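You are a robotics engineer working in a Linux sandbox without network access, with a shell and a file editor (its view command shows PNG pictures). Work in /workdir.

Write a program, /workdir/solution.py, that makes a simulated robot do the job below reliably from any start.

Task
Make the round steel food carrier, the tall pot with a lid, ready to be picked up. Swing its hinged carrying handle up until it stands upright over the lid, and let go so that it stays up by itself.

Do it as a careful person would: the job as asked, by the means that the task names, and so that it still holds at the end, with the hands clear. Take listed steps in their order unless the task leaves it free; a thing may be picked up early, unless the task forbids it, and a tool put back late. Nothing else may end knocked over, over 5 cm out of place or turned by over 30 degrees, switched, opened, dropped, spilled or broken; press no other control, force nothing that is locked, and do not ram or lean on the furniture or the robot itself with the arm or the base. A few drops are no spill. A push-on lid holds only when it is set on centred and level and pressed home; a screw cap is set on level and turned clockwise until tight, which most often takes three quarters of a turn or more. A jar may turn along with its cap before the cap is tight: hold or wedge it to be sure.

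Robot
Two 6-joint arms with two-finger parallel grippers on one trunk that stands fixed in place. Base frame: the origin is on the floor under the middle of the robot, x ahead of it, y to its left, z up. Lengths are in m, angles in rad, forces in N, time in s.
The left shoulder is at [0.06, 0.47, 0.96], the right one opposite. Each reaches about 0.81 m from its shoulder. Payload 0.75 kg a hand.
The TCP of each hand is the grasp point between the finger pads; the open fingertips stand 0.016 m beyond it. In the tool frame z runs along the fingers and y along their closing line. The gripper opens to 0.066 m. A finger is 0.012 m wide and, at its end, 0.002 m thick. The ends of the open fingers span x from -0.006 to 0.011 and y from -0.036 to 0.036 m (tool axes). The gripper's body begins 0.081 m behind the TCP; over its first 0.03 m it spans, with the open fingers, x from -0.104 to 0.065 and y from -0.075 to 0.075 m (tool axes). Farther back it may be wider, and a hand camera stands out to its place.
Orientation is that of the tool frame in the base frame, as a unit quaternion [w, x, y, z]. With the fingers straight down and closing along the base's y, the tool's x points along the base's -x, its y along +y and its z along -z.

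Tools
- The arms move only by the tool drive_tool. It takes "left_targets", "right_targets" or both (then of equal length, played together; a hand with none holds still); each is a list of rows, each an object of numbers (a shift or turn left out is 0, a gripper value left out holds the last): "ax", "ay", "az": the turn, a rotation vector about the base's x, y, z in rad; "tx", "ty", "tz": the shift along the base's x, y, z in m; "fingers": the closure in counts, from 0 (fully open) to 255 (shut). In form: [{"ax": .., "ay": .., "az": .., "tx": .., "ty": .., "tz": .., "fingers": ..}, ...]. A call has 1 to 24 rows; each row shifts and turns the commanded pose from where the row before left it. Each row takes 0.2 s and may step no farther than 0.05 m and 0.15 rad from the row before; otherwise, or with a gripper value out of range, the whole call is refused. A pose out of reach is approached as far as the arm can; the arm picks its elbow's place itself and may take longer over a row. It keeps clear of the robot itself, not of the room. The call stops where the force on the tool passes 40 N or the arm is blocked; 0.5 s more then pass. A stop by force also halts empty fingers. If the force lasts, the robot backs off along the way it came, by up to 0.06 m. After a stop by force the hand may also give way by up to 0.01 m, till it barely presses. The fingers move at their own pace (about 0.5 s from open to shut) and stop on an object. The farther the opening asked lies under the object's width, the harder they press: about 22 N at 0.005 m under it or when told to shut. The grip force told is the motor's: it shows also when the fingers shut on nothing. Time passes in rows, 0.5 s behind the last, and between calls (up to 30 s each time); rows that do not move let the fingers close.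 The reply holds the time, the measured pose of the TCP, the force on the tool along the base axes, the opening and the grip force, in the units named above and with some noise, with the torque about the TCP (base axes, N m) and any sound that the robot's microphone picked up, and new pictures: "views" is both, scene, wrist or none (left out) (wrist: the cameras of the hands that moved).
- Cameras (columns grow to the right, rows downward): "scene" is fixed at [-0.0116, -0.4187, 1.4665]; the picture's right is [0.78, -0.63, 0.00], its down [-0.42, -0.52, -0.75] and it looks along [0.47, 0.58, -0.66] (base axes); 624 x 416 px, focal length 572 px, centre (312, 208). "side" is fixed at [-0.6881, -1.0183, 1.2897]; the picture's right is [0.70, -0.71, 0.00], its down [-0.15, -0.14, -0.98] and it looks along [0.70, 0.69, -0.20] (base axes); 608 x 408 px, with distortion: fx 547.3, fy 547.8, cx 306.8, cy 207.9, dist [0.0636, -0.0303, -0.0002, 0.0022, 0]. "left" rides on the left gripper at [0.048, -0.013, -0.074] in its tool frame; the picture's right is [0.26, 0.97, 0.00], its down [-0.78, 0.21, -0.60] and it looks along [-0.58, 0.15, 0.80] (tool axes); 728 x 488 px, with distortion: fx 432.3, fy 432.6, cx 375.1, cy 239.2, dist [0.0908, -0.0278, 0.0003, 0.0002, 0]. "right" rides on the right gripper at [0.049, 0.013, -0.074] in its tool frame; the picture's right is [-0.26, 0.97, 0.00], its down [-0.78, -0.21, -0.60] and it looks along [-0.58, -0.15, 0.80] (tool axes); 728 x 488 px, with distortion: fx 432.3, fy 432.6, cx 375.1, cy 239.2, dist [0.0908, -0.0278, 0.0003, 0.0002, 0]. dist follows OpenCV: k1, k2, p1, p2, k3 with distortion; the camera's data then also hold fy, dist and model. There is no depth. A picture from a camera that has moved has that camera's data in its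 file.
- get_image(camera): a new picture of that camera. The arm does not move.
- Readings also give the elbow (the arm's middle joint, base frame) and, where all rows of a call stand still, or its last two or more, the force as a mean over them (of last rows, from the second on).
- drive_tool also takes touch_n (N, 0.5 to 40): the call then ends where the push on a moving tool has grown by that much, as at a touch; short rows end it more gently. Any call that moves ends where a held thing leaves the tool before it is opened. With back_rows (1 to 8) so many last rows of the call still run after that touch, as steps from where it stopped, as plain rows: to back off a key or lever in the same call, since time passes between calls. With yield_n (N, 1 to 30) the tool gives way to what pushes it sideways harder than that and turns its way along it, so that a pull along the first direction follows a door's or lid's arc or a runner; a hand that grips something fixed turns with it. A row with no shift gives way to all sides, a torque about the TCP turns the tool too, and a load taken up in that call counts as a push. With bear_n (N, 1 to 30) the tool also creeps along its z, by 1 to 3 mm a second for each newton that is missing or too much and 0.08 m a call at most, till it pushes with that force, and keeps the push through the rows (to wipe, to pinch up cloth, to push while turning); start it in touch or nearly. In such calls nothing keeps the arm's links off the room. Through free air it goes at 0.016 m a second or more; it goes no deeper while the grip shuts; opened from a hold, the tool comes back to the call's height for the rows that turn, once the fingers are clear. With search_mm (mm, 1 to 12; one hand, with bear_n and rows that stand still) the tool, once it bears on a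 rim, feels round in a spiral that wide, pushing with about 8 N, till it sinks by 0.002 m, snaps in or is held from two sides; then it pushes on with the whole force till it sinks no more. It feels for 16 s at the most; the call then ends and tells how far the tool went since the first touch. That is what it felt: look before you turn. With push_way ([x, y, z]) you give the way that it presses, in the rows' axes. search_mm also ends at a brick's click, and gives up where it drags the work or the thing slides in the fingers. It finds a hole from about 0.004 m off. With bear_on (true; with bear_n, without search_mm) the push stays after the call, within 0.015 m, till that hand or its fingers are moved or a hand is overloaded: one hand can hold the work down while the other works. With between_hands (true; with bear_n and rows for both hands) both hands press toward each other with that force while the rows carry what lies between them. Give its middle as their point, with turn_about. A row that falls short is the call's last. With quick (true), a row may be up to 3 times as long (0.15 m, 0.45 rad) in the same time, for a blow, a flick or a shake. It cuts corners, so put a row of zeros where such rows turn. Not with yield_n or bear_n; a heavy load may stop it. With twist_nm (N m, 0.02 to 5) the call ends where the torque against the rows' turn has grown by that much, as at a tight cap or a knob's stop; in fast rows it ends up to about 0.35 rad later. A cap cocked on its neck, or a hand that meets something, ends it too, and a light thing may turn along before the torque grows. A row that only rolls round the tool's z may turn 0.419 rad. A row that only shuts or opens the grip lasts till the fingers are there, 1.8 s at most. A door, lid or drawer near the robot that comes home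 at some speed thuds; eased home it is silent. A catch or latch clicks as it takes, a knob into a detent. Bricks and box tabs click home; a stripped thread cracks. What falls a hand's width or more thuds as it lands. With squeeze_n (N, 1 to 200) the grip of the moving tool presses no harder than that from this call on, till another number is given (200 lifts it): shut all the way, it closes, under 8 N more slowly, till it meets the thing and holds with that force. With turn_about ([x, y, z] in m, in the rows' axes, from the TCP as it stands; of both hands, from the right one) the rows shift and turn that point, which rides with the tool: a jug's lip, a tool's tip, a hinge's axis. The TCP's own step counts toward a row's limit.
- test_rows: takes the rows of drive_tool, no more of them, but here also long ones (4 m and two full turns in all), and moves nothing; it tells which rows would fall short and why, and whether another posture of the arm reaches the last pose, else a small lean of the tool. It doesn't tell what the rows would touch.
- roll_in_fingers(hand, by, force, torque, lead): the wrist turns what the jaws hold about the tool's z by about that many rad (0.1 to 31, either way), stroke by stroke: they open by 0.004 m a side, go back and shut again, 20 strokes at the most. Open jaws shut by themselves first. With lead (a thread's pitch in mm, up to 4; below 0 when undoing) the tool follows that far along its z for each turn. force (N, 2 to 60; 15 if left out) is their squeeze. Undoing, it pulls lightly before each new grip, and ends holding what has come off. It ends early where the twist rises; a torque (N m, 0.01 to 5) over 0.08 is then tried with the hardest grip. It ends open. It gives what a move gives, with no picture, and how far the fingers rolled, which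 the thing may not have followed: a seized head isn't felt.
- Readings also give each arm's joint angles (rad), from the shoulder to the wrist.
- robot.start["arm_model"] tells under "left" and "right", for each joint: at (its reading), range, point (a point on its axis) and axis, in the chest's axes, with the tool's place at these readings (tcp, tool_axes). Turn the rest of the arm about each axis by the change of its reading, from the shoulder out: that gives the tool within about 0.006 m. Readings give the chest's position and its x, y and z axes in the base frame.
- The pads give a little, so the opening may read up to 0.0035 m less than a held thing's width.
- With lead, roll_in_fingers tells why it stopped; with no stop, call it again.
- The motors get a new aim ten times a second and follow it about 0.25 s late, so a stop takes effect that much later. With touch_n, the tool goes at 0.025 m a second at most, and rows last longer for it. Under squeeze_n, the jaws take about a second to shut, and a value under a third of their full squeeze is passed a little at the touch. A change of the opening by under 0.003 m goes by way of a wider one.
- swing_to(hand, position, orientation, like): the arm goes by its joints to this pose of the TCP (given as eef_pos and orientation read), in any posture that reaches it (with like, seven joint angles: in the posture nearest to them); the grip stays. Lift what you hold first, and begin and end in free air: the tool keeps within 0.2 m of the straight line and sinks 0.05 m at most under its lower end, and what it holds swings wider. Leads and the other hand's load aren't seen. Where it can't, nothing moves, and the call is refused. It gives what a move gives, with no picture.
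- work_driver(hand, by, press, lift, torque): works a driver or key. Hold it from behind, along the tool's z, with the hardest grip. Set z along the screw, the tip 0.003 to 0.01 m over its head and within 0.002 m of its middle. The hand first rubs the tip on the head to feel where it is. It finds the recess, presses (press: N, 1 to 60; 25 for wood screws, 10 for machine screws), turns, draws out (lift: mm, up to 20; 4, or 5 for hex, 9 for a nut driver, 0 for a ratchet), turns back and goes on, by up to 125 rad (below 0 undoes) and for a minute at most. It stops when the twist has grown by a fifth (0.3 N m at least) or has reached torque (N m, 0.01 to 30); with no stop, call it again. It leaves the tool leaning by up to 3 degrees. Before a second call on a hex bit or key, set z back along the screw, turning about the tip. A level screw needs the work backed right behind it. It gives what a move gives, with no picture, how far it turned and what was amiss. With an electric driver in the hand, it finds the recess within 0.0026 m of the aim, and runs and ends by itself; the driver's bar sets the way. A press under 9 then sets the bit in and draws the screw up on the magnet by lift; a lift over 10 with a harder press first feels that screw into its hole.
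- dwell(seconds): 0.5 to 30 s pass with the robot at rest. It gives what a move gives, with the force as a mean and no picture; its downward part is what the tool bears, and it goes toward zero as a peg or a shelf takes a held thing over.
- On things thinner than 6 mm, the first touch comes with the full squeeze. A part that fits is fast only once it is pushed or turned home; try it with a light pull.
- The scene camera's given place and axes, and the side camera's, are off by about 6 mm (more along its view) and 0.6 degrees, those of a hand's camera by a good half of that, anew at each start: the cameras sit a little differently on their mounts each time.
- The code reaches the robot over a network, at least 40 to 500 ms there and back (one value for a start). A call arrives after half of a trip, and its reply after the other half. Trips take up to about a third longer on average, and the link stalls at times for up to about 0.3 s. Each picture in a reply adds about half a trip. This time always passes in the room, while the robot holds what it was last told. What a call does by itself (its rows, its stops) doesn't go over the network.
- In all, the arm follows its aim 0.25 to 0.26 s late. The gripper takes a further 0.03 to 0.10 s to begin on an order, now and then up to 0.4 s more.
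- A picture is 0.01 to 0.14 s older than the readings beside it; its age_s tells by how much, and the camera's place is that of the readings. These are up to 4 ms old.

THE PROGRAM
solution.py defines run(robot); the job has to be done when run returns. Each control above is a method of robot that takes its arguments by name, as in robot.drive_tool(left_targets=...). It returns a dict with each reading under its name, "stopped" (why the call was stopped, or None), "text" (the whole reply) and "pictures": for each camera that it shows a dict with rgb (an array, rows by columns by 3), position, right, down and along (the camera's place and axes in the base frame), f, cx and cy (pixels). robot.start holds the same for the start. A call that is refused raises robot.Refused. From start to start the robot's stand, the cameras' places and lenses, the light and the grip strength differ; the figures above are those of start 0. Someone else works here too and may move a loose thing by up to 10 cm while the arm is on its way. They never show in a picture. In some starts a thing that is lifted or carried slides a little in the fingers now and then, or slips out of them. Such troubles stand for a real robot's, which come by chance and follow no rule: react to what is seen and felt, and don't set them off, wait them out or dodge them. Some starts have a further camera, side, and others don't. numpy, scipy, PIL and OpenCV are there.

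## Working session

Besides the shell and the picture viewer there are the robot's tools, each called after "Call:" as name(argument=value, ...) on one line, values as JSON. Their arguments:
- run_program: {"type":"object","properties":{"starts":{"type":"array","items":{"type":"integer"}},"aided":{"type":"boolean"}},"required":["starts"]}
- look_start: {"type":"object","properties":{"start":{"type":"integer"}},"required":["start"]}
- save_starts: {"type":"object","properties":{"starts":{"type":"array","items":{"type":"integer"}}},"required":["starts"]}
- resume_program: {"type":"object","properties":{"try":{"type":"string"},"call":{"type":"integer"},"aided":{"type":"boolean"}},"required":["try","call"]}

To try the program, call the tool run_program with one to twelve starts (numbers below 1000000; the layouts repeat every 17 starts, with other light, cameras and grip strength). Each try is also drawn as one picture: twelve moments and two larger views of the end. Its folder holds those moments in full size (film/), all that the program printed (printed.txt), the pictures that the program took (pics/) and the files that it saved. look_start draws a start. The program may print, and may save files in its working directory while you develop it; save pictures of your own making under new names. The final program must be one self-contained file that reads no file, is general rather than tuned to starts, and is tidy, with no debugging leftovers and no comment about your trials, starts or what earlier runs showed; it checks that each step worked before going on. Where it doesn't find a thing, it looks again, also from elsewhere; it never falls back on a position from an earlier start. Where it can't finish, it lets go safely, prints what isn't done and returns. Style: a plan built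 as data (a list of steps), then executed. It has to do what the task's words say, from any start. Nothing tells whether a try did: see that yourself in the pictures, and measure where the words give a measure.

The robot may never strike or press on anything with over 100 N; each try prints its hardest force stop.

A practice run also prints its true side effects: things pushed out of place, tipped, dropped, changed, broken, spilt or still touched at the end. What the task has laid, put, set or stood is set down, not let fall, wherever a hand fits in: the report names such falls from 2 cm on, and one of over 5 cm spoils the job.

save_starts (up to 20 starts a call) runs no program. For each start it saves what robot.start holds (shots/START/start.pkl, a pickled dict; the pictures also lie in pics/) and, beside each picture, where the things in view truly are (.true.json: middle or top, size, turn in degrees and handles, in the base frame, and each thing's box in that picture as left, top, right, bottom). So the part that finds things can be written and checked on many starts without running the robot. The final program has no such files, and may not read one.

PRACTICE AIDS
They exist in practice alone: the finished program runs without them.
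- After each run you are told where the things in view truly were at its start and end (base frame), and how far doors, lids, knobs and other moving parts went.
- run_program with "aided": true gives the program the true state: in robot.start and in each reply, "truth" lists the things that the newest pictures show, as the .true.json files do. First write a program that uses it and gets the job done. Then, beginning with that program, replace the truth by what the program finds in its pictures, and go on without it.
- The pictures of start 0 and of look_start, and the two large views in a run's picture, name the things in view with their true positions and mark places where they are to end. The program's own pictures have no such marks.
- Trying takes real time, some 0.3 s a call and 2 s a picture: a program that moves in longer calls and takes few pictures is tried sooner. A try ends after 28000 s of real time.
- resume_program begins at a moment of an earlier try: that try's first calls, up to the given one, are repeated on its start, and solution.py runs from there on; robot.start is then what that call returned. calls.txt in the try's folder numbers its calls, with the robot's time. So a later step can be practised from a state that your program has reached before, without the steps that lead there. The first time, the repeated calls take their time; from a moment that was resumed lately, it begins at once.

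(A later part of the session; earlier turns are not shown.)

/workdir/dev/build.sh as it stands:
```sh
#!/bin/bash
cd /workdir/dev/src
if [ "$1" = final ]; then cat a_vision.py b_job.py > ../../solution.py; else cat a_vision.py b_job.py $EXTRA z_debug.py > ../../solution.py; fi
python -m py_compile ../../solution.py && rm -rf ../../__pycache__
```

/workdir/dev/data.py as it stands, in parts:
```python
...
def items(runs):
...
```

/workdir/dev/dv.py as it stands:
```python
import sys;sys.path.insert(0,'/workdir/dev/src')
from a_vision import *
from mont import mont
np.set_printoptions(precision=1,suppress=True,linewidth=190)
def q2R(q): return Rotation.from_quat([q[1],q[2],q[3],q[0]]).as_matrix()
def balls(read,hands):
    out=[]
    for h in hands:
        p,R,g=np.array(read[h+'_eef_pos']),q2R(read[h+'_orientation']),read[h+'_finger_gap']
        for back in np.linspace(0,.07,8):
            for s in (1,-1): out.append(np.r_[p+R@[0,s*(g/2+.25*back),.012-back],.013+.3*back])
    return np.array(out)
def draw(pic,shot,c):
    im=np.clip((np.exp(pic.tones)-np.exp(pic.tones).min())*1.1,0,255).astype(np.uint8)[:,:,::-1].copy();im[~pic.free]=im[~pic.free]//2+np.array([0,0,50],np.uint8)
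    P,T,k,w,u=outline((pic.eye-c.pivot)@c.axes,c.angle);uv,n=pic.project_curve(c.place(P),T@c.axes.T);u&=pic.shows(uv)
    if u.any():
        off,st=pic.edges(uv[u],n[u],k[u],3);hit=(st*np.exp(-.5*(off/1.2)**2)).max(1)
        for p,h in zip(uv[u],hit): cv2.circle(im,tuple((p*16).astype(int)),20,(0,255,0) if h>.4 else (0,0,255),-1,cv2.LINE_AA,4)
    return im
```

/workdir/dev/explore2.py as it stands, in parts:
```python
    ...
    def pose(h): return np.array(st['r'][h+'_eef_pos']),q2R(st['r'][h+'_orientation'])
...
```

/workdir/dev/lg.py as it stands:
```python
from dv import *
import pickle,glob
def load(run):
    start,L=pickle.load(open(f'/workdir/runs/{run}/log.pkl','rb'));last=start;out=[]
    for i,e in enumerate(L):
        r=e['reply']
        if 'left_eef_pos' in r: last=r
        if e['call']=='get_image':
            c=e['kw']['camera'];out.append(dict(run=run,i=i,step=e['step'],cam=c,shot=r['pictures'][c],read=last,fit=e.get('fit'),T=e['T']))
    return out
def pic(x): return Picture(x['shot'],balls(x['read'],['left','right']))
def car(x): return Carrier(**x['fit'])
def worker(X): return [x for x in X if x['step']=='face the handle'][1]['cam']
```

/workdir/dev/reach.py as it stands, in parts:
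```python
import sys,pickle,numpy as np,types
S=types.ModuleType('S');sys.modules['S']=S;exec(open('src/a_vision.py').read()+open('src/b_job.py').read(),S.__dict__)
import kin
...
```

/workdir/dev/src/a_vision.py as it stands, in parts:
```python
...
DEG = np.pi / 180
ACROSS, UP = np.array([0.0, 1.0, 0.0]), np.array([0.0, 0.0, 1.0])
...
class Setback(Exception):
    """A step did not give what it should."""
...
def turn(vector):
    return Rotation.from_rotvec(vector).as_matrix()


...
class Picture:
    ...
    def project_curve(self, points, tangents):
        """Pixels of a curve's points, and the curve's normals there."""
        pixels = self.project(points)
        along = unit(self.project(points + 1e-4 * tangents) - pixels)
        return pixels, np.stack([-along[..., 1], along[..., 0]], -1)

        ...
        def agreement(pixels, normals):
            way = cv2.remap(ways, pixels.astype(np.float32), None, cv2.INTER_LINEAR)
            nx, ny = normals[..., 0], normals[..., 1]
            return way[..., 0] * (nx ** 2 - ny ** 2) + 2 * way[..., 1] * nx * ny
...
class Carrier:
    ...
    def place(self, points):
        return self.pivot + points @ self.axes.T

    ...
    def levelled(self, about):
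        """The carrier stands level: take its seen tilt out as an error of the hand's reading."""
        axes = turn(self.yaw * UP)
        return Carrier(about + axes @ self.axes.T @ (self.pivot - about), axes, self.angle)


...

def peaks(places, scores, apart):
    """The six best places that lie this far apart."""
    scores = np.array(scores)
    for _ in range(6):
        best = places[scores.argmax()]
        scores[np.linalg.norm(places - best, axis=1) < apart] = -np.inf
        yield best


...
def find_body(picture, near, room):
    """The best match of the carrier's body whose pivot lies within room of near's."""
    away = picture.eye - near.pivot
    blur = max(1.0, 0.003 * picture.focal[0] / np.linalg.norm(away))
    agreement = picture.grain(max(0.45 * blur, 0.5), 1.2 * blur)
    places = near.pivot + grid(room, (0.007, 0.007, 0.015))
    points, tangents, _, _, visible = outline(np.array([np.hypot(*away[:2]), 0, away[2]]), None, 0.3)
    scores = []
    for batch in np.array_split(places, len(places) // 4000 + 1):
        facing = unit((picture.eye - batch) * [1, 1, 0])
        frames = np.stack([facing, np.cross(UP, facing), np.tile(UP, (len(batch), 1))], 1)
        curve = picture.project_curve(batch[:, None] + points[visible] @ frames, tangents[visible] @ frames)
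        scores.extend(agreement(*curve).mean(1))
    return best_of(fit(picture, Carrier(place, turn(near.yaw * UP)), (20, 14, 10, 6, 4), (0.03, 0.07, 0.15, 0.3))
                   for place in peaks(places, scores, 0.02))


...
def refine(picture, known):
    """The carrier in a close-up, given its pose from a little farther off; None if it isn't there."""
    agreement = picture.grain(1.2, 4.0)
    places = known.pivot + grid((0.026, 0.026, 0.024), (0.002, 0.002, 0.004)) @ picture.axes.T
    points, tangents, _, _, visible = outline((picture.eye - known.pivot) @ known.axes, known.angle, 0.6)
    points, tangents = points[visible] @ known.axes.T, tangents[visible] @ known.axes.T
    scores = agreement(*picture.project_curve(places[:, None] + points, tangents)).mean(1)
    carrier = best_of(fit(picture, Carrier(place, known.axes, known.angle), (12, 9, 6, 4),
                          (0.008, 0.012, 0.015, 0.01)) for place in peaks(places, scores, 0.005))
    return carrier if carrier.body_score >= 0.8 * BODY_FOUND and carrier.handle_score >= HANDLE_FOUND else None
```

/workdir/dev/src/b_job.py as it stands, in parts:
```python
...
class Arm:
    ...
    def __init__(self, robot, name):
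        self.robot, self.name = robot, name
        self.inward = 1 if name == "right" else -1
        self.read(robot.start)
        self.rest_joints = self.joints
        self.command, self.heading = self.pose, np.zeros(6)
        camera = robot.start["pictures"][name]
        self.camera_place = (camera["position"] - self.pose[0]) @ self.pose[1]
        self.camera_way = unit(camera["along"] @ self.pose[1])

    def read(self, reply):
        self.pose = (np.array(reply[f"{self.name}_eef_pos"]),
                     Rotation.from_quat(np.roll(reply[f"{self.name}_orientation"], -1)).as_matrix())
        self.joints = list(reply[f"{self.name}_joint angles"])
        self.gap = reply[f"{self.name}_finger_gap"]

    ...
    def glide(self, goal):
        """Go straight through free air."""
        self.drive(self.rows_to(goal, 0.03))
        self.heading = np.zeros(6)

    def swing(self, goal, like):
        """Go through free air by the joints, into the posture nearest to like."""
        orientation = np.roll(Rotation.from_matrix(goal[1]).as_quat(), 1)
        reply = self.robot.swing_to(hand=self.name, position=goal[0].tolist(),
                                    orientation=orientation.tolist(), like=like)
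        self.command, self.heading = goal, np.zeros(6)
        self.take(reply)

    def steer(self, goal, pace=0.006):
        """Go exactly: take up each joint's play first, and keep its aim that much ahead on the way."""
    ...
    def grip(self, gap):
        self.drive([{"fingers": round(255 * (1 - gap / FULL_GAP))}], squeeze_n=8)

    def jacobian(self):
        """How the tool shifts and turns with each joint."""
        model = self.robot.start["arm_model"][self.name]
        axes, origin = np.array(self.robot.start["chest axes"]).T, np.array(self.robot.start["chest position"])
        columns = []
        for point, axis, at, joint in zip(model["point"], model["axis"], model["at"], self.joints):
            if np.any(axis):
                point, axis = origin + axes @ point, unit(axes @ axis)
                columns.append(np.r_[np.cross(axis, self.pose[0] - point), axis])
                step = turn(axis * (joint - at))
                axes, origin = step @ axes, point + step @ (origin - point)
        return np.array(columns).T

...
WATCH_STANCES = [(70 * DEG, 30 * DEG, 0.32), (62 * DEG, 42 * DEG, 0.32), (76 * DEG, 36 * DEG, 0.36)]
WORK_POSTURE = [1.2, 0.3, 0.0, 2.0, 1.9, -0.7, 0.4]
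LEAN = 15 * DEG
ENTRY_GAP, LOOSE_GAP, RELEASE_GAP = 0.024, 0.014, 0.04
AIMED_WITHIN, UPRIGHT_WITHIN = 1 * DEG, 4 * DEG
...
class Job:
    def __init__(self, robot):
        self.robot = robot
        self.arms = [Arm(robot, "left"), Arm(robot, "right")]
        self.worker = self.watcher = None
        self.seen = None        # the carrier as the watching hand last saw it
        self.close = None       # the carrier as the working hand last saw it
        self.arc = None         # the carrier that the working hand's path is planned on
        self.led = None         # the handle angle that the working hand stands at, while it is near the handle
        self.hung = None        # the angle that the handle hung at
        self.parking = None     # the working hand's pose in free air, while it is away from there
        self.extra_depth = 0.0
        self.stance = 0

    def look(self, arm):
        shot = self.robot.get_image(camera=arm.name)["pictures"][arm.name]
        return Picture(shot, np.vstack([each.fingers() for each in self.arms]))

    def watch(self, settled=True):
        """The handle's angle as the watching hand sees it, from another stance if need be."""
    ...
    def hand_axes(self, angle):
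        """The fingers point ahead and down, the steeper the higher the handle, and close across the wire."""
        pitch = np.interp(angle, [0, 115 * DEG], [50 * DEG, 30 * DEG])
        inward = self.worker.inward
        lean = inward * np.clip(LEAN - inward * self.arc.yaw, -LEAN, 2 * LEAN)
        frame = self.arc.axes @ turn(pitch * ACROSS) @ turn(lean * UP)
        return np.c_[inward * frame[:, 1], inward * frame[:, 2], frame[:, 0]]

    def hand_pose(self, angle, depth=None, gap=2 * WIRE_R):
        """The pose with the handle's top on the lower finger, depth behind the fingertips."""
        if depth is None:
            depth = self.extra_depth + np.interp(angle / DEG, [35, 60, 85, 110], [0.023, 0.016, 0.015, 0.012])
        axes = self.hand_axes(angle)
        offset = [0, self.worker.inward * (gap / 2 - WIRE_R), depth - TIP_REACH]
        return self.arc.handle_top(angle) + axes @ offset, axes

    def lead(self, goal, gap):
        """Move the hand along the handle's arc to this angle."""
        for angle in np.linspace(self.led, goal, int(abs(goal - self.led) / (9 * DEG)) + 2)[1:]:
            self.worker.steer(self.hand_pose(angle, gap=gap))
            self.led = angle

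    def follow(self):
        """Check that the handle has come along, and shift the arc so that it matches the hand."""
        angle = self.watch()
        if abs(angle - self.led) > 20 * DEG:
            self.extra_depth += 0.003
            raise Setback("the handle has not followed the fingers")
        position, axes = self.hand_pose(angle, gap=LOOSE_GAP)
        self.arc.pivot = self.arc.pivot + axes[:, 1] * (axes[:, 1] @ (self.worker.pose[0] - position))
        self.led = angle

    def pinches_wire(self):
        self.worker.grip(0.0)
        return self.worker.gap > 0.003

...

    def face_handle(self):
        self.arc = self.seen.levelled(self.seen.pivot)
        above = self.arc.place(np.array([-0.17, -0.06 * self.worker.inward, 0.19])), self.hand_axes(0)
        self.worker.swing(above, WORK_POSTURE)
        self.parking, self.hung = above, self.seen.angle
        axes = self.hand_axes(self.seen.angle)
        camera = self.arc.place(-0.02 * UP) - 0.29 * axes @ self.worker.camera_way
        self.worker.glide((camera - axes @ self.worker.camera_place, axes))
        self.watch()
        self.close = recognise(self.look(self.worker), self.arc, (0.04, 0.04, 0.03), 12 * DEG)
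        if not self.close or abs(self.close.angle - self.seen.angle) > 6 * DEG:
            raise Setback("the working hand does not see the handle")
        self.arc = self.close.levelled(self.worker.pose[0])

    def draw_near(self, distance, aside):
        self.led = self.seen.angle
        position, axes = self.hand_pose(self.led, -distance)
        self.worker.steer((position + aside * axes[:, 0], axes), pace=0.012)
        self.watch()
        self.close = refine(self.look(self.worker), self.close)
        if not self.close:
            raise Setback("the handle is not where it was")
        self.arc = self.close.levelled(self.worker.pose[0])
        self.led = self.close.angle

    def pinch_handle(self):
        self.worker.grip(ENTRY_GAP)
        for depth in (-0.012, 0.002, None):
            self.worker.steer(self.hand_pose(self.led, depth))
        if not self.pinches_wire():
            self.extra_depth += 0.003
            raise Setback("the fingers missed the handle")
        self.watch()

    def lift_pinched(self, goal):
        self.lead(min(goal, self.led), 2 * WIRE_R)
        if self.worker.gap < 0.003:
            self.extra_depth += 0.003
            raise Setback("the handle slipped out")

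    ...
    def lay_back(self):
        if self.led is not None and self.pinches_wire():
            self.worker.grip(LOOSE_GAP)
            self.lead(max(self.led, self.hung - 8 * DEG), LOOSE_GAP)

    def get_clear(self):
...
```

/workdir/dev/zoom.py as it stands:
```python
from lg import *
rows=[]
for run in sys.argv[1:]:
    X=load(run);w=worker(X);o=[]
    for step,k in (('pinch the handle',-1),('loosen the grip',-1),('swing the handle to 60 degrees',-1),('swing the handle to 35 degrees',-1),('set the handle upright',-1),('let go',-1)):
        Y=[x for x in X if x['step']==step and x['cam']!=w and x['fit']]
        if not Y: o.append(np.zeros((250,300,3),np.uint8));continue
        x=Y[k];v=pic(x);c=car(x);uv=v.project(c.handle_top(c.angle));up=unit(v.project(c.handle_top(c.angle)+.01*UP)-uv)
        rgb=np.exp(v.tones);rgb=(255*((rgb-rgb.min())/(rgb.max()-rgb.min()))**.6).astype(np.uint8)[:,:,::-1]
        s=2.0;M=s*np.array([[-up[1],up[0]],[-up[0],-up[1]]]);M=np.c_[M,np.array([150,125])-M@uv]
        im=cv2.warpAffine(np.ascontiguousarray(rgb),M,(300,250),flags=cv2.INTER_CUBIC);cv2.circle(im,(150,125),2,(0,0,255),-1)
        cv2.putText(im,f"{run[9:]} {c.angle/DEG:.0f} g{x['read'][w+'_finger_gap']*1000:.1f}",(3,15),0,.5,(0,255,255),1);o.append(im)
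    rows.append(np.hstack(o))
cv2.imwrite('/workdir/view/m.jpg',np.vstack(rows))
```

```bash
cd /workdir/dev; python - <<'E'
s=open('src/a_vision.py').read()
s=s.replace('''    scores = agreement(*picture.project_curve(places[:, None] + points, tangents)).mean(1)
''','''    scores = np.concatenate([agreement(*picture.project_curve(batch[:, None] + points, tangents)).mean(1)
                             for batch in batches(places)])
''')
s=s.replace('for batch in np.array_split(places, len(places) // 4000 + 1):','for batch in batches(places):')
s=s.replace('''def peaks(''','''def batches(places):
    return np.array_split(places, len(places) // 200 + 1)


def peaks(''')
open('src/a_vision.py','w').write(s)

s=open('src/b_job.py').read()
def rep(a,b):
    global s
    assert s.count(a)==1,a
    s=s.replace(a,b)
rep('''        self.rest_joints = self.joints
''','''        self.rest_joints = self.joints
        self.model = robot.start["arm_model"][name]
        self.chest = np.array(robot.start["chest position"]), np.array(robot.start["chest axes"]).T
        self.shoulder = self.chest[0] + self.chest[1] @ self.model["point"][0]
''')
rep('''        model = self.robot.start["arm_model"][self.name]
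        axes, origin = np.array(self.robot.start["chest axes"]).T, np.array(self.robot.start["chest position"])
        columns = []
        for point, axis, at, joint in zip(model["point"], model["axis"], model["at"], self.joints):
''','''        origin, axes = self.chest
        columns = []
        for point, axis, at, joint in zip(self.model["point"], self.model["axis"], self.model["at"], self.joints):
''')
rep('''        pitch = np.interp(angle, [0, 115 * DEG], [50 * DEG, 30 * DEG])
        inward = self.worker.inward
        lean = inward * np.clip(LEAN - inward * self.arc.yaw, -LEAN, 2 * LEAN)
        frame = self.arc.axes @ turn(pitch * ACROSS) @ turn(lean * UP)
''','''        inward = self.worker.inward
        pitch = np.interp(angle / DEG, [0, 115], [50 - 8 * self.stretch, 30]) * DEG
        lean = np.clip(15 + 8 * self.stretch - inward * self.arc.yaw / DEG, -15, 30) * DEG
        frame = self.arc.axes @ turn(pitch * ACROSS) @ turn(inward * lean * UP)
''')
rep('LEAN = 15 * DEG\n','')
rep('[0.023, 0.016, 0.015, 0.012]','[0.025, 0.016, 0.015, 0.012]')
rep('''            self.extra_depth += 0.003
            raise Setback("the handle has not followed''','''            raise Setback("the handle has not followed''')
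rep('''            self.extra_depth += 0.003
            raise Setback("the fingers missed''','''            raise Setback("the fingers missed''')
rep('''            self.extra_depth += 0.003
            raise Setback("the handle slipped''','''            raise Setback("the handle slipped''')
a=s.index('    def face_handle(self):');b=s.index('        for depth in (-0.012, 0.002, None):')
s=s[:a]+'''    def face_handle(self):
        self.arc = self.seen.levelled(self.seen.pivot)
        self.stretch = np.interp(np.linalg.norm((self.arc.pivot - self.worker.shoulder)[:2]), [0.67, 0.72], [0, 1])
        above = self.arc.place(np.array([-0.17, -0.06 * self.worker.inward, 0.19])), self.hand_axes(0)
        self.worker.swing(above, WORK_POSTURE)
        self.parking = above
        axes = self.hand_axes(self.seen.angle)
        for distance, aside in FACING_STANCES:
            camera = self.arc.place(-0.025 * UP) - distance * axes @ self.worker.camera_way + aside * axes[:, 0]
            self.worker.glide((camera - axes @ self.worker.camera_place, axes))
            self.watch()
            self.close = recognise(self.look(self.worker), self.arc, (0.06, 0.06, 0.045), 12 * DEG)
            if self.close and abs(self.close.angle - self.seen.angle) < 6 * DEG:
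                self.arc = self.close.levelled(self.worker.pose[0])
                return
        raise Setback("the working hand does not see the handle")

    def draw_near(self, distance, aside):
        self.led = self.close.angle
        for farther in (0.0, 0.015):
            position, axes = self.hand_pose(self.led, -distance - farther)
            self.worker.steer((position + (aside + farther) * axes[:, 0], axes), pace=0.012)
            self.watch()
            close = refine(self.look(self.worker), self.close)
            if close:
                self.close, self.arc, self.led = close, close.levelled(self.worker.pose[0]), close.angle
                return
        raise Setback("the handle is not where it was")

    def pinch_handle(self):
        self.hung = self.led
        self.worker.grip(ENTRY_GAP)
'''+s[b:]
rep('WORK_POSTURE = ','FACING_STANCES = [(0.29, -0.025), (0.34, -0.04), (0.25, 0.0)]\nWORK_POSTURE = ')
rep('''        if self.led is not None and self.pinches_wire():
            self.worker.grip(LOOSE_GAP)
            self.lead(max(self.led, self.hung - 8 * DEG), LOOSE_GAP)
''','''        """Lead the handle back down; where the fingers have lost it, reach deeper next time."""
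        hung, self.hung = self.hung, None
        if hung is None or self.led is None:
            return
        if not self.pinches_wire():
            self.extra_depth = min(self.extra_depth + 0.003, 0.009)
        elif self.led < hung - 8 * DEG:
            self.worker.grip(LOOSE_GAP)
            self.lead(hung - 8 * DEG, LOOSE_GAP)
''')
rep('''        self.extra_depth = 0.0
''','''        self.stretch = 0.0      # 0 to 1: how near the carrier is to the end of the working arm's reach
        self.extra_depth = 0.0
''')
open('src/b_job.py','w').write(s)
E
cat > src/y_faults.py <<'E'


# ======== fault injection, development only
import pickle as _pk0
_T={2:('drag',(.055,0)),1:('drag',(0,.09)),0:('drag',(-.05,-.03)),3:('lose',),4:('abort',),5:('late',),6:('over',),8:('miss',),9:('blind',),11:('drag',(-.04,.07)),10:(None,)}
_which=[None];_done=[]
_carry0=carry_out;_rec0=recognise;_blind=[0]
def recognise(*a):
    if _blind[0]: _blind[0]-=1;return None
    return _rec0(*a)
def carry_out(step,job):
    if _which[0] is None:
        _which[0]=[t for k,t in _T.items() if _KEYS[k]==list(job.robot.start['left_eef_pos'])][0]
    t=_which[0];w=job.worker
    def once(kind,what):
        if t[0]==kind and step.what==what and not _done: _done.append(1);print('FAULT',t);return True
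    if once('drag','loosen the grip'):
        p,R=w.pose;d=np.r_[t[1],0]
        for f in np.linspace(0,1,6)[1:]: w.steer((p+f*d,R))
        job.arc.pivot=job.arc.pivot+d
    if once('lose','swing the handle to 35 degrees'):
        p,R=w.pose;w.steer((p-.035*R[:,2],R));job.robot.dwell(seconds=1)
    if once('abort','swing the handle to 15 degrees'): return False
    if once('late','confirm that the handle stays up'): return False
    if once('over','set the handle upright'):
        job.lead(-7*DEG,LOOSE_GAP);job.follow()
    if once('miss','pinch the handle'):
        job.arc.pivot=job.arc.pivot-.018*w.pose[1][:,2]
    if once('blind','swing the handle to 15 degrees'): _blind[0]=1
    return _carry0(step,job)
E
python - <<'E' >> src/y_faults.py
import pickle
print('_KEYS=',{k:[float(v) for v in pickle.load(open(f'/workdir/shots/{k}/start.pkl','rb'))['left_eef_pos']] for k in range(17)})
E
EXTRA=y_faults.py ./build.sh; python -c "
import pickle;s=pickle.load(open('/workdir/shots/0/start.pkl','rb'));print(s['arm_model']['right']['point'][:2])"
```

```text
[[0.06, -0.47, -0.0481], [0.06, -0.47, 0.0]]
```

Call:
run_program(starts=[0,1,2,3,4,5,6,8,9,11,10], aided=true)

```text
start 0: the program ran to its end; ended at 188 s after 100 calls; force stops 0; side effects: none; picture: runs/008_start0/film.png
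truly, at the start (base frame, m): food carrier handle middle [0.421, -0.05, 0.843], turned to 114.0 degrees (shut 114.0, open 0.0); food carrier lid middle [0.48, -0.05, 0.907], turned -90.0 degrees; steel food carrier middle [0.48, -0.05, 0.818], turned -90.0 degrees; hex nut middle [0.64, -0.012, 0.754], turned -53.0 degrees; steel sleeve middle [0.641, 0.231, 0.768], turned 128.0 degrees; washer middle [0.653, 0.011, 0.751], turned -42.0 degrees; cone bolt middle [0.668, 0.133, 0.756], turned 47.0 degrees; hex nut middle [0.666, -0.017, 0.762], turned -59.0 degrees; steel sleeve middle [0.652, 0.243, 0.771], turned 48.0 degrees; steel sleeve middle [0.664, 0.208, 0.757], turned -96.0 degrees; washer middle [0.628, -0.102, 0.753], turned -49.0 degrees; washer middle [0.63, -0.104, 0.755], turned -87.0 degrees; buried steel sleeve middle [0.654, 0.24, 0.757], turned 64.0 degrees; washer middle [0.638, -0.09, 0.751], turned -52.0 degrees; washer middle [0.626, -0.108, 0.751], turned -47.0 degrees; hex nut middle [0.679, -0.009, 0.754], turned -75.0 degrees
truly, at the end (base frame, m): food carrier handle middle [0.434, -0.06, 0.934], turned to -0.3 degrees (shut 114.0, open 0.0); food carrier lid middle [0.434, -0.06, 0.907], turned -80.0 degrees; steel food carrier middle [0.434, -0.06, 0.818], turned -80.0 degrees; steel sleeve middle [0.641, 0.231, 0.768], turned 128.0 degrees; steel sleeve middle [0.652, 0.243, 0.771], turned 48.0 degrees; hex nut middle [0.64, -0.012, 0.754], turned -53.0 degrees; washer middle [0.653, 0.011, 0.751], turned -42.0 degrees; steel sleeve middle [0.674, 0.261, 0.772], turned -126.0 degrees; steel sleeve middle [0.649, 0.309, 0.764], turned 114.0 degrees; washer middle [0.627, -0.07, 0.755], turned -67.0 degrees; hex nut middle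 [0.666, -0.017, 0.762], turned -59.0 degrees; buried steel sleeve middle [0.663, 0.29, 0.757], turned 86.0 degrees; steel sleeve middle [0.632, 0.35, 0.763], turned -65.0 degrees; hex nut middle [0.643, -0.052, 0.754], turned -66.0 degrees; hex nut middle [0.663, -0.022, 0.754], turned -67.0 degrees; hex nut middle [0.646, -0.07, 0.762], turned -65.0 degrees
truly, parts that move: food carrier handle turns from 114 (shut) to 0 (open) degrees: 114 at the start, -0.3 to 114 on the way, -0.3 at the end
FAULT ('drag', (-0.05, -0.03))
Could not loosen the grip: the carrier has moved.
The handle stands by itself, 0.2 degrees from upright.

start 1: the program ran to its end; ended at 200 s after 98 calls; force stops 0; side effects: none; picture: runs/008_start1/film.png
truly, at the start (base frame, m): food carrier handle middle [0.471, 0.05, 0.843], turned to 114.0 degrees (shut 114.0, open 0.0); food carrier lid middle [0.53, 0.05, 0.907], turned -90.0 degrees; steel food carrier middle [0.53, 0.05, 0.818], turned -90.0 degrees
truly, at the end (base frame, m): food carrier handle middle [0.517, 0.084, 0.934], turned to -0.2 degrees (shut 114.0, open 0.0); food carrier lid middle [0.517, 0.084, 0.907], turned -120.0 degrees; steel food carrier middle [0.517, 0.084, 0.818], turned -120.0 degrees; washer middle [0.678, -0.05, 0.755], turned -54.0 degrees; washer middle [0.676, -0.048, 0.753], turned -67.0 degrees; washer middle [0.677, -0.047, 0.751], turned -84.0 degrees; hex nut middle [0.686, -0.027, 0.756], turned -35.0 degrees; washer middle [0.676, -0.008, 0.751], turned -47.0 degrees; washer middle [0.68, -0.004, 0.755], turned -87.0 degrees; washer middle [0.678, -0.002, 0.753], turned -49.0 degrees; washer middle [0.687, -0.027, 0.751], turned -37.0 degrees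; washer middle [0.696, -0.063, 0.751], turned -45.0 degrees; washer middle [0.707, -0.082, 0.753], turned -87.0 degrees; washer middle [0.677, 0.03, 0.755], turned -67.0 degrees; washer middle [0.676, 0.032, 0.753], turned -34.0 degrees; washer middle [0.712, -0.079, 0.751], turned -63.0 degrees
truly, parts that move: food carrier handle turns from 114 (shut) to 0 (open) degrees: 114 at the start, -0.2 to 114 on the way, -0.2 at the end
FAULT ('drag', (0, 0.09))
Could not loosen the grip: the carrier has moved.
The handle stands by itself, 0.2 degrees from upright.

start 2: the program ran to its end; ended at 183 s after 99 calls; force stops 0; side effects: food carrier was pushed out of place; picture: runs/008_start2/film.png
truly, at the start (base frame, m): food carrier handle middle [0.471, 0.0, 0.843], turned to 114.0 degrees (shut 114.0, open 0.0); food carrier lid middle [0.53, 0.0, 0.907], turned -90.0 degrees; steel food carrier middle [0.53, 0.0, 0.818], turned -90.0 degrees
truly, at the end (base frame, m): food carrier handle middle [0.586, 0.003, 0.934], turned to 0.3 degrees (shut 114.0, open 0.0); food carrier lid middle [0.586, 0.003, 0.907], turned -87.0 degrees; steel food carrier middle [0.586, 0.003, 0.818], turned -87.0 degrees; washer middle [0.678, -0.1, 0.755], turned -54.0 degrees; washer middle [0.676, -0.098, 0.753], turned -67.0 degrees; washer middle [0.677, -0.097, 0.751], turned -84.0 degrees; washer middle [0.696, -0.113, 0.751], turned -45.0 degrees; washer middle [0.708, -0.155, 0.751], turned -44.0 degrees; hex nut middle [0.686, -0.078, 0.756], turned -35.0 degrees; washer middle [0.707, -0.132, 0.753], turned -87.0 degrees; washer middle [0.712, -0.155, 0.753], turned -46.0 degrees; washer middle [0.718, -0.176, 0.755], turned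 -68.0 degrees; washer middle [0.687, -0.077, 0.751], turned -37.0 degrees; washer middle [0.676, -0.058, 0.751], turned -47.0 degrees; washer middle [0.712, -0.129, 0.751], turned -63.0 degrees; washer middle [0.679, -0.054, 0.755], turned -87.0 degrees
truly, parts that move: food carrier handle turns from 114 (shut) to 0 (open) degrees: 114 at the start, 0.3 to 114 on the way, 0.3 at the end
FAULT ('drag', (0.055, 0))
Could not loosen the grip: the carrier has moved.
The handle stands by itself, 0.1 degrees from upright.

start 3: the program ran to its end; ended at 181 s after 101 calls; force stops 0; side effects: none; picture: runs/008_start3/film.png
truly, at the start (base frame, m): food carrier handle middle [0.421, -0.05, 0.843], turned to 114.0 degrees (shut 114.0, open 0.0); food carrier lid middle [0.48, -0.05, 0.907], turned -90.0 degrees; steel food carrier middle [0.48, -0.05, 0.818], turned -90.0 degrees; washer middle [0.628, -0.15, 0.755], turned -54.0 degrees; washer middle [0.626, -0.148, 0.753], turned -67.0 degrees; washer middle [0.627, -0.147, 0.751], turned -84.0 degrees; hex nut middle [0.636, -0.128, 0.756], turned -35.0 degrees; washer middle [0.626, -0.108, 0.751], turned -47.0 degrees; washer middle [0.646, -0.163, 0.751], turned -45.0 degrees; washer middle [0.629, -0.104, 0.755], turned -87.0 degrees; washer middle [0.628, -0.102, 0.753], turned -49.0 degrees; washer middle [0.637, -0.127, 0.751], turned -37.0 degrees; washer middle [0.657, -0.182, 0.753], turned -87.0 degrees; washer middle [0.658, -0.205, 0.751], turned -44.0 degrees; washer middle [0.662, -0.205, 0.753], turned -46.0 degrees; washer middle [0.668, -0.226, 0.755], turned -68.0 degrees
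truly, at the end (base frame, m): food carrier handle middle [0.473, -0.047, 0.934], turned to 0.6 degrees (shut 114.0, open 0.0); food carrier lid middle [0.474, -0.047, 0.907], turned -90.0 degrees; steel food carrier middle [0.474, -0.047, 0.818], turned -90.0 degrees; steel sleeve middle [0.641, 0.231, 0.768], turned 128.0 degrees; steel sleeve middle [0.652, 0.243, 0.771], turned 48.0 degrees; steel sleeve middle [0.664, 0.208, 0.757], turned -96.0 degrees; washer middle [0.622, -0.023, 0.751], turned -62.0 degrees; cone bolt middle [0.672, 0.221, 0.761], turned -95.0 degrees; hex nut middle [0.64, -0.012, 0.754], turned -53.0 degrees; washer middle [0.653, 0.011, 0.751], turned -42.0 degrees; steel sleeve middle [0.649, 0.309, 0.764], turned 114.0 degrees; buried steel sleeve middle [0.672, 0.277, 0.763], turned 101.0 degrees; cone bolt middle [0.704, 0.094, 0.763], turned 24.0 degrees; hex nut middle [0.666, -0.017, 0.762], turned -59.0 degrees; buried steel sleeve middle [0.663, 0.29, 0.757], turned 86.0 degrees; hex nut middle [0.663, -0.022, 0.754], turned -67.0 degrees
truly, parts that move: food carrier handle turns from 114 (shut) to 0 (open) degrees: 114 at the start, 0.6 to 114 on the way, 0.6 at the end
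FAULT ('lose',)
Could not swing the handle to 35 degrees: the handle has not followed the fingers.
The handle stands by itself, 0.4 degrees from upright.

start 4: the program ran to its end; ended at 185 s after 103 calls; force stops 0; side effects: none; picture: runs/008_start4/film.png
truly, at the start (base frame, m): food carrier handle middle [0.471, 0.05, 0.843], turned to 114.0 degrees (shut 114.0, open 0.0); food carrier lid middle [0.53, 0.05, 0.907], turned -90.0 degrees; steel food carrier middle [0.53, 0.05, 0.818], turned -90.0 degrees; washer middle [0.678, -0.05, 0.755], turned -54.0 degrees; washer middle [0.676, -0.048, 0.753], turned -67.0 degrees; washer middle [0.677, -0.047, 0.751], turned -84.0 degrees; washer middle [0.676, -0.008, 0.751], turned -47.0 degrees; washer middle [0.68, -0.004, 0.755], turned -87.0 degrees; hex nut middle [0.686, -0.027, 0.756], turned -35.0 degrees; washer middle [0.678, -0.002, 0.753], turned -49.0 degrees
truly, at the end (base frame, m): food carrier handle middle [0.532, 0.046, 0.934], turned to 0.1 degrees (shut 114.0, open 0.0); food carrier lid middle [0.532, 0.046, 0.907], turned -93.0 degrees; steel food carrier middle [0.532, 0.046, 0.818], turned -93.0 degrees; washer middle [0.678, -0.05, 0.755], turned -54.0 degrees; washer middle [0.676, -0.048, 0.753], turned -67.0 degrees; washer middle [0.677, -0.047, 0.751], turned -84.0 degrees; hex nut middle [0.686, -0.027, 0.756], turned -35.0 degrees; washer middle [0.696, -0.063, 0.751], turned -45.0 degrees; washer middle [0.676, -0.008, 0.751], turned -47.0 degrees; washer middle [0.68, -0.004, 0.755], turned -87.0 degrees; washer middle [0.687, -0.027, 0.751], turned -37.0 degrees; washer middle [0.678, -0.002, 0.753], turned -49.0 degrees; washer middle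 [0.707, -0.082, 0.753], turned -87.0 degrees; washer middle [0.708, -0.105, 0.751], turned -44.0 degrees; washer middle [0.712, -0.104, 0.753], turned -46.0 degrees; washer middle [0.712, -0.079, 0.751], turned -63.0 degrees
truly, parts that move: food carrier handle turns from 114 (shut) to 0 (open) degrees: 114 at the start, 0.1 to 114 on the way, 0.1 at the end
FAULT ('abort',)
The handle stands by itself, 0.5 degrees from upright.

start 5: the program ran to its end; ended at 117 s after 61 calls; force stops 0; side effects: none; picture: runs/008_start5/film.png
truly, at the start (base frame, m): food carrier handle middle [0.471, 0.0, 0.843], turned to 114.0 degrees (shut 114.0, open 0.0); food carrier lid middle [0.53, 0.0, 0.907], turned -90.0 degrees; steel food carrier middle [0.53, 0.0, 0.818], turned -90.0 degrees
truly, at the end (base frame, m): food carrier handle middle [0.528, 0.002, 0.934], turned to 0.4 degrees (shut 114.0, open 0.0); food carrier lid middle [0.529, 0.002, 0.907], turned -91.0 degrees; steel food carrier middle [0.529, 0.002, 0.818], turned -91.0 degrees; steel sleeve middle [0.691, 0.281, 0.768], turned 128.0 degrees; steel sleeve middle [0.702, 0.293, 0.771], turned 48.0 degrees; steel sleeve middle [0.714, 0.258, 0.757], turned -96.0 degrees; steel sleeve middle [0.722, 0.294, 0.771], turned 42.0 degrees; washer middle [0.672, 0.027, 0.751], turned -62.0 degrees; cone bolt middle [0.722, 0.271, 0.761], turned -95.0 degrees; hex nut middle [0.69, 0.038, 0.754], turned -53.0 degrees; steel sleeve middle [0.736, 0.225, 0.757], turned 127.0 degrees; washer middle [0.703, 0.061, 0.751], turned -42.0 degrees; steel sleeve middle [0.724, 0.31, 0.772], turned -126.0 degrees; steel sleeve middle [0.699, 0.359, 0.764], turned 114.0 degrees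; buried steel sleeve middle [0.713, 0.34, 0.757], turned 86.0 degrees; cone bolt middle [0.743, 0.308, 0.771], turned 74.0 degrees
truly, parts that move: food carrier handle turns from 114 (shut) to 0 (open) degrees: 114 at the start, 0.4 to 114 on the way, 0.4 at the end
FAULT ('late',)
The handle stands by itself, 0.1 degrees from upright.

start 6: the program ran to its end; ended at 128 s after 58 calls; force stops 0; side effects: none; picture: runs/008_start6/film.png
truly, at the start (base frame, m): food carrier handle middle [0.421, -0.05, 0.843], turned to 114.0 degrees (shut 114.0, open 0.0); food carrier lid middle [0.48, -0.05, 0.907], turned -90.0 degrees; steel food carrier middle [0.48, -0.05, 0.818], turned -90.0 degrees; washer middle [0.628, -0.15, 0.755], turned -54.0 degrees; washer middle [0.626, -0.148, 0.753], turned -67.0 degrees; washer middle [0.627, -0.147, 0.751], turned -84.0 degrees; hex nut middle [0.636, -0.127, 0.756], turned -35.0 degrees; washer middle [0.626, -0.108, 0.751], turned -47.0 degrees; washer middle [0.63, -0.104, 0.755], turned -87.0 degrees; washer middle [0.628, -0.102, 0.753], turned -49.0 degrees; washer middle [0.646, -0.163, 0.751], turned -45.0 degrees; washer middle [0.637, -0.127, 0.751], turned -37.0 degrees; washer middle [0.657, -0.182, 0.753], turned -87.0 degrees; washer middle [0.658, -0.205, 0.751], turned -44.0 degrees; washer middle [0.662, -0.204, 0.753], turned -46.0 degrees; washer middle [0.627, -0.07, 0.755], turned -67.0 degrees
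truly, at the end (base frame, m): food carrier handle middle [0.483, -0.048, 0.934], turned to 0.4 degrees (shut 114.0, open 0.0); food carrier lid middle [0.484, -0.048, 0.907], turned -89.0 degrees; steel food carrier middle [0.484, -0.048, 0.818], turned -89.0 degrees; steel sleeve middle [0.641, 0.231, 0.768], turned 128.0 degrees; steel sleeve middle [0.652, 0.243, 0.771], turned 48.0 degrees; steel sleeve middle [0.664, 0.208, 0.757], turned -96.0 degrees; washer middle [0.622, -0.023, 0.751], turned -62.0 degrees; hex nut middle [0.64, -0.012, 0.754], turned -53.0 degrees; cone bolt middle [0.672, 0.222, 0.761], turned -95.0 degrees; washer middle [0.653, 0.011, 0.751], turned -42.0 degrees; steel sleeve middle [0.674, 0.261, 0.772], turned -126.0 degrees; steel sleeve middle [0.649, 0.309, 0.764], turned 114.0 degrees; buried steel sleeve middle [0.672, 0.277, 0.763], turned 101.0 degrees; hex nut middle [0.666, -0.017, 0.762], turned -59.0 degrees; buried steel sleeve middle [0.663, 0.29, 0.757], turned 86.0 degrees; cone bolt middle [0.704, 0.094, 0.763], turned 24.0 degrees
truly, parts that move: food carrier handle turns from 114 (shut) to 0 (open) degrees: 114 at the start, -12.7 to 114 on the way, 0.4 at the end
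FAULT ('over',)
The handle stands by itself, 0.4 degrees from upright.

start 8: the program ran to its end; ended at 154 s after 83 calls; force stops 0; side effects: none; picture: runs/008_start8/film.png
truly, at the start (base frame, m): food carrier handle middle [0.471, 0.0, 0.843], turned to 114.0 degrees (shut 114.0, open 0.0); food carrier lid middle [0.53, 0.0, 0.907], turned -90.0 degrees; steel food carrier middle [0.53, 0.0, 0.818], turned -90.0 degrees
truly, at the end (base frame, m): food carrier handle middle [0.529, -0.003, 0.934], turned to 0.3 degrees (shut 114.0, open 0.0); food carrier lid middle [0.529, -0.003, 0.907], turned -90.0 degrees; steel food carrier middle [0.529, -0.003, 0.818], turned -90.0 degrees; washer middle [0.678, -0.1, 0.755], turned -54.0 degrees; washer middle [0.676, -0.098, 0.753], turned -67.0 degrees; washer middle [0.677, -0.097, 0.751], turned -84.0 degrees; hex nut middle [0.686, -0.077, 0.756], turned -35.0 degrees; washer middle [0.696, -0.113, 0.751], turned -45.0 degrees; washer middle [0.708, -0.155, 0.751], turned -44.0 degrees; washer middle [0.707, -0.132, 0.753], turned -87.0 degrees; washer middle [0.712, -0.154, 0.753], turned -46.0 degrees; washer middle [0.676, -0.058, 0.751], turned -47.0 degrees; washer middle [0.687, -0.077, 0.751], turned -37.0 degrees; washer middle [0.68, -0.054, 0.755], turned -87.0 degrees; washer middle [0.718, -0.176, 0.755], turned -68.0 degrees; washer middle [0.678, -0.052, 0.753], turned -49.0 degrees
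truly, parts that move: food carrier handle turns from 114 (shut) to 0 (open) degrees: 114 at the start, 0.3 to 114 on the way, 0.3 at the end
FAULT ('miss',)
Could not pinch the handle: the fingers missed the handle.
The handle stands by itself, 0.2 degrees from upright.

start 9: the program ran to its end; ended at 112 s after 59 calls; force stops 0; side effects: none; picture: runs/008_start9/film.png
truly, at the start (base frame, m): food carrier handle middle [0.421, -0.05, 0.843], turned to 114.0 degrees (shut 114.0, open 0.0); food carrier lid middle [0.48, -0.05, 0.907], turned -90.0 degrees; steel food carrier middle [0.48, -0.05, 0.818], turned -90.0 degrees; washer middle [0.628, -0.15, 0.755], turned -54.0 degrees; washer middle [0.626, -0.148, 0.753], turned -67.0 degrees
truly, at the end (base frame, m): food carrier handle middle [0.481, -0.049, 0.934], turned to 0.3 degrees (shut 114.0, open 0.0); food carrier lid middle [0.481, -0.049, 0.907], turned -89.0 degrees; steel food carrier middle [0.481, -0.049, 0.818], turned -89.0 degrees; steel sleeve middle [0.641, 0.231, 0.768], turned 128.0 degrees; washer middle [0.622, -0.023, 0.751], turned -62.0 degrees; washer middle [0.627, -0.07, 0.755], turned -67.0 degrees; cone bolt middle [0.668, 0.133, 0.756], turned 47.0 degrees; washer middle [0.626, -0.068, 0.753], turned -34.0 degrees; washer middle [0.63, -0.104, 0.755], turned -87.0 degrees; washer middle [0.628, -0.102, 0.753], turned -49.0 degrees; washer middle [0.626, -0.108, 0.751], turned -47.0 degrees; steel sleeve middle [0.652, 0.243, 0.771], turned 48.0 degrees; hex nut middle [0.646, -0.07, 0.762], turned -65.0 degrees; washer middle [0.653, 0.011, 0.751], turned -42.0 degrees; washer middle [0.628, -0.15, 0.755], turned -54.0 degrees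; hex nut middle [0.636, -0.127, 0.756], turned -35.0 degrees
truly, parts that move: food carrier handle turns from 114 (shut) to 0 (open) degrees: 114 at the start, 0.3 to 114 on the way, 0.3 at the end
FAULT ('blind',)
The handle stands by itself, 0.0 degrees from upright.

start 11: the program ran to its end; ended at 191 s after 104 calls; force stops 0; side effects: food carrier was pushed out of place; picture: runs/008_start11/film.png
truly, at the start (base frame, m): food carrier handle middle [0.471, 0.0, 0.843], turned to 114.0 degrees (shut 114.0, open 0.0); food carrier lid middle [0.53, 0.0, 0.907], turned -90.0 degrees; steel food carrier middle [0.53, 0.0, 0.818], turned -90.0 degrees; steel sleeve middle [0.691, 0.281, 0.768], turned 128.0 degrees; steel sleeve middle [0.702, 0.293, 0.771], turned 48.0 degrees; buried steel sleeve middle [0.704, 0.29, 0.757], turned 64.0 degrees
truly, at the end (base frame, m): food carrier handle middle [0.478, 0.031, 0.934], turned to 0.5 degrees (shut 114.0, open 0.0); food carrier lid middle [0.478, 0.031, 0.907], turned -110.0 degrees; steel food carrier middle [0.478, 0.031, 0.818], turned -110.0 degrees; washer middle [0.678, -0.1, 0.755], turned -54.0 degrees; washer middle [0.676, -0.098, 0.753], turned -67.0 degrees; washer middle [0.677, -0.097, 0.751], turned -84.0 degrees; hex nut middle [0.686, -0.078, 0.756], turned -35.0 degrees; washer middle [0.676, -0.058, 0.751], turned -47.0 degrees; washer middle [0.679, -0.054, 0.755], turned -87.0 degrees; washer middle [0.678, -0.052, 0.753], turned -49.0 degrees; washer middle [0.687, -0.077, 0.751], turned -37.0 degrees; washer middle [0.677, -0.02, 0.755], turned -67.0 degrees; washer middle [0.676, -0.018, 0.753], turned -34.0 degrees; washer middle [0.678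, -0.021, 0.751], turned -64.0 degrees; washer middle [0.688, -0.04, 0.751], turned -52.0 degrees; washer middle [0.698, -0.059, 0.751], turned -44.0 degrees
truly, parts that move: food carrier handle turns from 114 (shut) to 0 (open) degrees: 114 at the start, 0.5 to 114 on the way, 0.5 at the end
FAULT ('drag', (-0.04, 0.07))
Could not loosen the grip: the carrier is out of sight.
The handle stands by itself, 0.4 degrees from upright.

start 10: the program ran to its end; ended at 93 s after 53 calls; force stops 0; side effects: none; picture: runs/008_start10/film.png
truly, at the start (base frame, m): food carrier handle middle [0.471, 0.05, 0.843], turned to 114.0 degrees (shut 114.0, open 0.0); food carrier lid middle [0.53, 0.05, 0.907], turned -90.0 degrees; steel food carrier middle [0.53, 0.05, 0.818], turned -90.0 degrees
truly, at the end (base frame, m): food carrier handle middle [0.539, 0.048, 0.934], turned to 0.9 degrees (shut 114.0, open 0.0); food carrier lid middle [0.54, 0.048, 0.907], turned -92.0 degrees; steel food carrier middle [0.54, 0.048, 0.818], turned -92.0 degrees; washer middle [0.678, -0.05, 0.755], turned -54.0 degrees; washer middle [0.676, -0.048, 0.753], turned -67.0 degrees; washer middle [0.677, -0.047, 0.751], turned -84.0 degrees; hex nut middle [0.686, -0.027, 0.756], turned -35.0 degrees; washer middle [0.696, -0.063, 0.751], turned -45.0 degrees; washer middle [0.708, -0.105, 0.751], turned -44.0 degrees; washer middle [0.707, -0.082, 0.753], turned -87.0 degrees; washer middle [0.676, -0.008, 0.751], turned -47.0 degrees; washer middle [0.687, -0.027, 0.751], turned -37.0 degrees; washer middle [0.712, -0.104, 0.753], turned -46.0 degrees; washer middle [0.68, -0.004, 0.755], turned -87.0 degrees; washer middle [0.678, -0.002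, 0.753], turned -49.0 degrees; washer middle [0.712, -0.079, 0.751], turned -63.0 degrees
truly, parts that move: food carrier handle turns from 114 (shut) to 0 (open) degrees: 114 at the start, 0.9 to 114 on the way, 0.9 at the end
The handle stands by itself, 0.5 degrees from upright.
```

```bash
cd /workdir/dev; cat > shifts.py <<'E'
from lg import *
for run in sys.argv[1:]:
    X=load(run.split('/')[-1]);w=worker(X);p0=None;o=''
    for x in X:
        if x['cam']!=w and x['fit'] and x['step']!='find the carrier':
            p=x['fit']['pivot']
            if p0 is None: p0=p
            if x['step'].split()[0] in('pinch','loosen','swing','let'): o+=f" {x['fit']['angle']/DEG:3.0f}:({(p-p0)[0]*1000:3.0f},{(p-p0)[1]*1000:2.0f})"
    print(run.split('/')[-1].ljust(14),w[0],o)
E
python shifts.py ../runs/008_start{10,5,9} ../runs/007_start{0,1,2,3,4,5,6,8,9,11,13}; sed -n '/face the/,/set the handle/p' ../runs/008_start10/debug.txt | cut -c1-110 | head -42; python zoom.py 008_start10 007_start8 007_start6
```

```text
008_start10    l  114:(  4,-2)  87:(  6,-2)  60:( 10,-2)  35:( 10,-2)  14:( 10,-2)   0:( 10,-2)
008_start5     r  113:(  0, 0)  83:( -1, 2)  58:( -1, 2)  34:( -1, 2)  14:( -1, 2)   0:( -1, 1)
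008_start9     r  114:(  0, 1)  88:(  2, 1)  60:(  1, 2)  37:(  1, 1)  15:( -5,-4)  -0:( -5,-4)
007_start0     r  113:(  0,-0)  83:(  4, 0)  60:(  4, 1)  37:(  3, 1)  14:(  3, 1)   0:(  4,-0)
007_start1     l  114:( -0,-0)  84:( -1,-2)  60:( -1,-2)  35:( -0,-3)  14:( -0,-3)   0:( -0,-2)
007_start2     r  113:(  1, 0)  85:(  1, 1)  59:(  1, 2)  35:(  1, 2)  16:(  1, 2)   0:(  2, 2)
007_start3     r  114:( -0, 1)  88:( -1, 4)  58:( -0, 4)  37:( -1, 4)  14:( -1, 4)  -0:( -0, 4)
007_start4     l  114:( -1, 1)  89:( -2,-2)  60:( -1,-3)  38:( -1,-3)  17:( -1,-3)   0:( -1,-3)
007_start5     r  114:(  0, 0)  82:( -0, 2)  59:( -0, 3)  33:( -0, 3)  14:( -0, 3)  -0:( -0, 2)
007_start6     r  114:(  1, 0)  86:(  3, 3)  60:(  3, 3)  37:(  3, 3)  15:(  3, 3)  -1:(  3, 3)
007_start8     l  114:(  0,-0)  87:(  3,-3)  59:(  3,-3)  36:(  3,-4)  15:(  3,-3)   0:(  3,-4)
007_start9     r  114:(  0, 0)  86:(  1, 1)  61:(  1, 1)  39:(  1, 1)  15:(  1, 1)  -0:(  1, 1)
007_start11    l  114:(  1, 0)  88:(  1,-1)  61:(  1,-1)  36:(  1,-1)  15:(  1,-1)   1:(  1,-1)
007_start13    l  114:( -0, 0)  89:( -3,-1)  58:( -2,-0)  34:( -3,-1)  15:( -3,-1)  -0:( -2,-1)
# 5 face the handle
    rec r p [530.9  46.8 866.4] r [1.6 1.5 0.5] th 114.3 b 0.65 w 0.59 | true 114.0 [530.  50. 869.]
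    rec l p [535.3  65.6 845.5] r [-2.6  2.6  2. ] th 114.0 b 0.60 w 0.57 | true 114.0 [530.  50. 869.]
# 9 draw near the handle
    steer 108 err(tool) [0.9 2.1 1. ] 0.4 +0+-++ q5 -0.76 gap 65.9
    rec r p [530.6  46.7 866.5] r [ 1.6  1.5 -0.9] th 114.2 b 0.65 w 0.58 | true 114.0 [530.  50. 869.]
    ref l p [546.4  80.8 847.4] r [-2.2  2.4  2.8] th 114.0 b 0.66 w 0.39 | true 114.0 [530.  50. 869.]
# 12 line up with the handle
    steer 61 err(tool) [-2.1 -2.6 -0.6] 0.2 -0+-++ q5 -0.72 gap 65.9
    rec r p [530.6  46.6 866.6] r [ 1.6  1.5 -0.3] th 114.2 b 0.66 w 0.62 | true 114.0 [530.  50. 869.]
    ref l p [552.2  82.1 852.4] r [-2.5  2.4  2.7] th 113.3 b 0.67 w 0.49 | true 114.0 [530.  50. 869.]
# 15 pinch the handle
    grip 0.024 0.0249
    steer 21 err(tool) [ 1.  -0.6  1. ] 0.5 -+--+- q5 -0.70 gap 24.9
    steer 13 err(tool) [-0.8 -0.1 -1. ] 0.4 -+--++ q5 -0.67 gap 24.9
    steer 11 err(tool) [ 3.7 -0.2 -0.8] 0.4 -+-++- q5 -0.66 gap 24.8
    grip 0.0 0.0052
    rec r p [534.8  45.1 866.5] r [1.6 1.4 0.1] th 114.0 b 0.62 w 0.47 | true 114.0 [534.  48. 869.]
# 21 lift the handle off the carrier's side
    steer 12 err(tool) [-1.5  2.2  1.2] 0.3 +-+++- q5 -0.63 gap 5.4
    steer 15 err(tool) [-1.4  4.   0.5] 0.7 +-+++- q5 -0.61 gap 5.3
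    steer 16 err(tool) [-0.4  4.1  0.8] 0.8 --+++- q5 -0.56 gap 5.2
    steer 17 err(tool) [ 2.2 -1.8  0.5] 0.3 ---++- q5 -0.55 gap 4.9
# 25 loosen the grip
    grip 0.014 0.014
    rec r p [537.   44.2 866.2] r [ 1.3  1.6 -9.1] th 87.3 b 0.64 w 0.61 | true 86.8 [536.  47. 869.]
# 27 swing the handle to 60 degrees
    steer 12 err(tool) [ 0.1  0.5 -0.3] 0.2 ---++- q5 -0.52 gap 14.0
    steer 13 err(tool) [0.1 5.6 2.5] 0.7 ---++- q5 -0.49 gap 13.7
    steer 18 err(tool) [ 0.  -5.3 -1.2] 0.6 ---++- q5 -0.48 gap 13.9
    steer 7 err(tool) [-0.1  1.   0.4] 0.3 ---++- q5 -0.47 gap 13.9
    rec r p [540.2  44.2 866.4] r [1.7 1.4 0.7] th 60.4 b 0.65 w 0.45 | true 60.8 [540.  48. 869.]
# 32 swing the handle to 35 degrees
    steer 15 err(tool) [ 1.9 -1.3 -0.6] 0.5 ---++- q5 -0.46 gap 13.9
    steer 15 err(tool) [0.3 0.9 0.1] 0.2 -+-++- q5 -0.46 gap 13.9
    steer 17 err(tool) [-0.7  0.2  0.1] 0.2 -+-+-- q5 -0.48 gap 13.9
    rec r p [540.2  44.3 866.3] r [ 1.6  1.4 -0.4] th 34.8 b 0.64 w 0.53 | true 35.2 [540.  48. 869.]
# 36 swing the handle to 15 degrees
    steer 12 err(tool) [0.3 0.5 0.7] 0.4 -+-+-- q5 -0.50 gap 13.9
    steer 12 err(tool) [-0.2 -0.6  0.4] 0.3 -+-+-- q5 -0.52 gap 13.9
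    steer 11 err(tool) [0.2 0.7 0.6] 0.4 -+-+-- q5 -0.56 gap 13.9
    rec r p [540.2  44.5 866.1] r [ 1.5  1.4 -0.7] th 13.6 b 0.64 w 0.42 | true 14.0 [540.  48. 869.]
```

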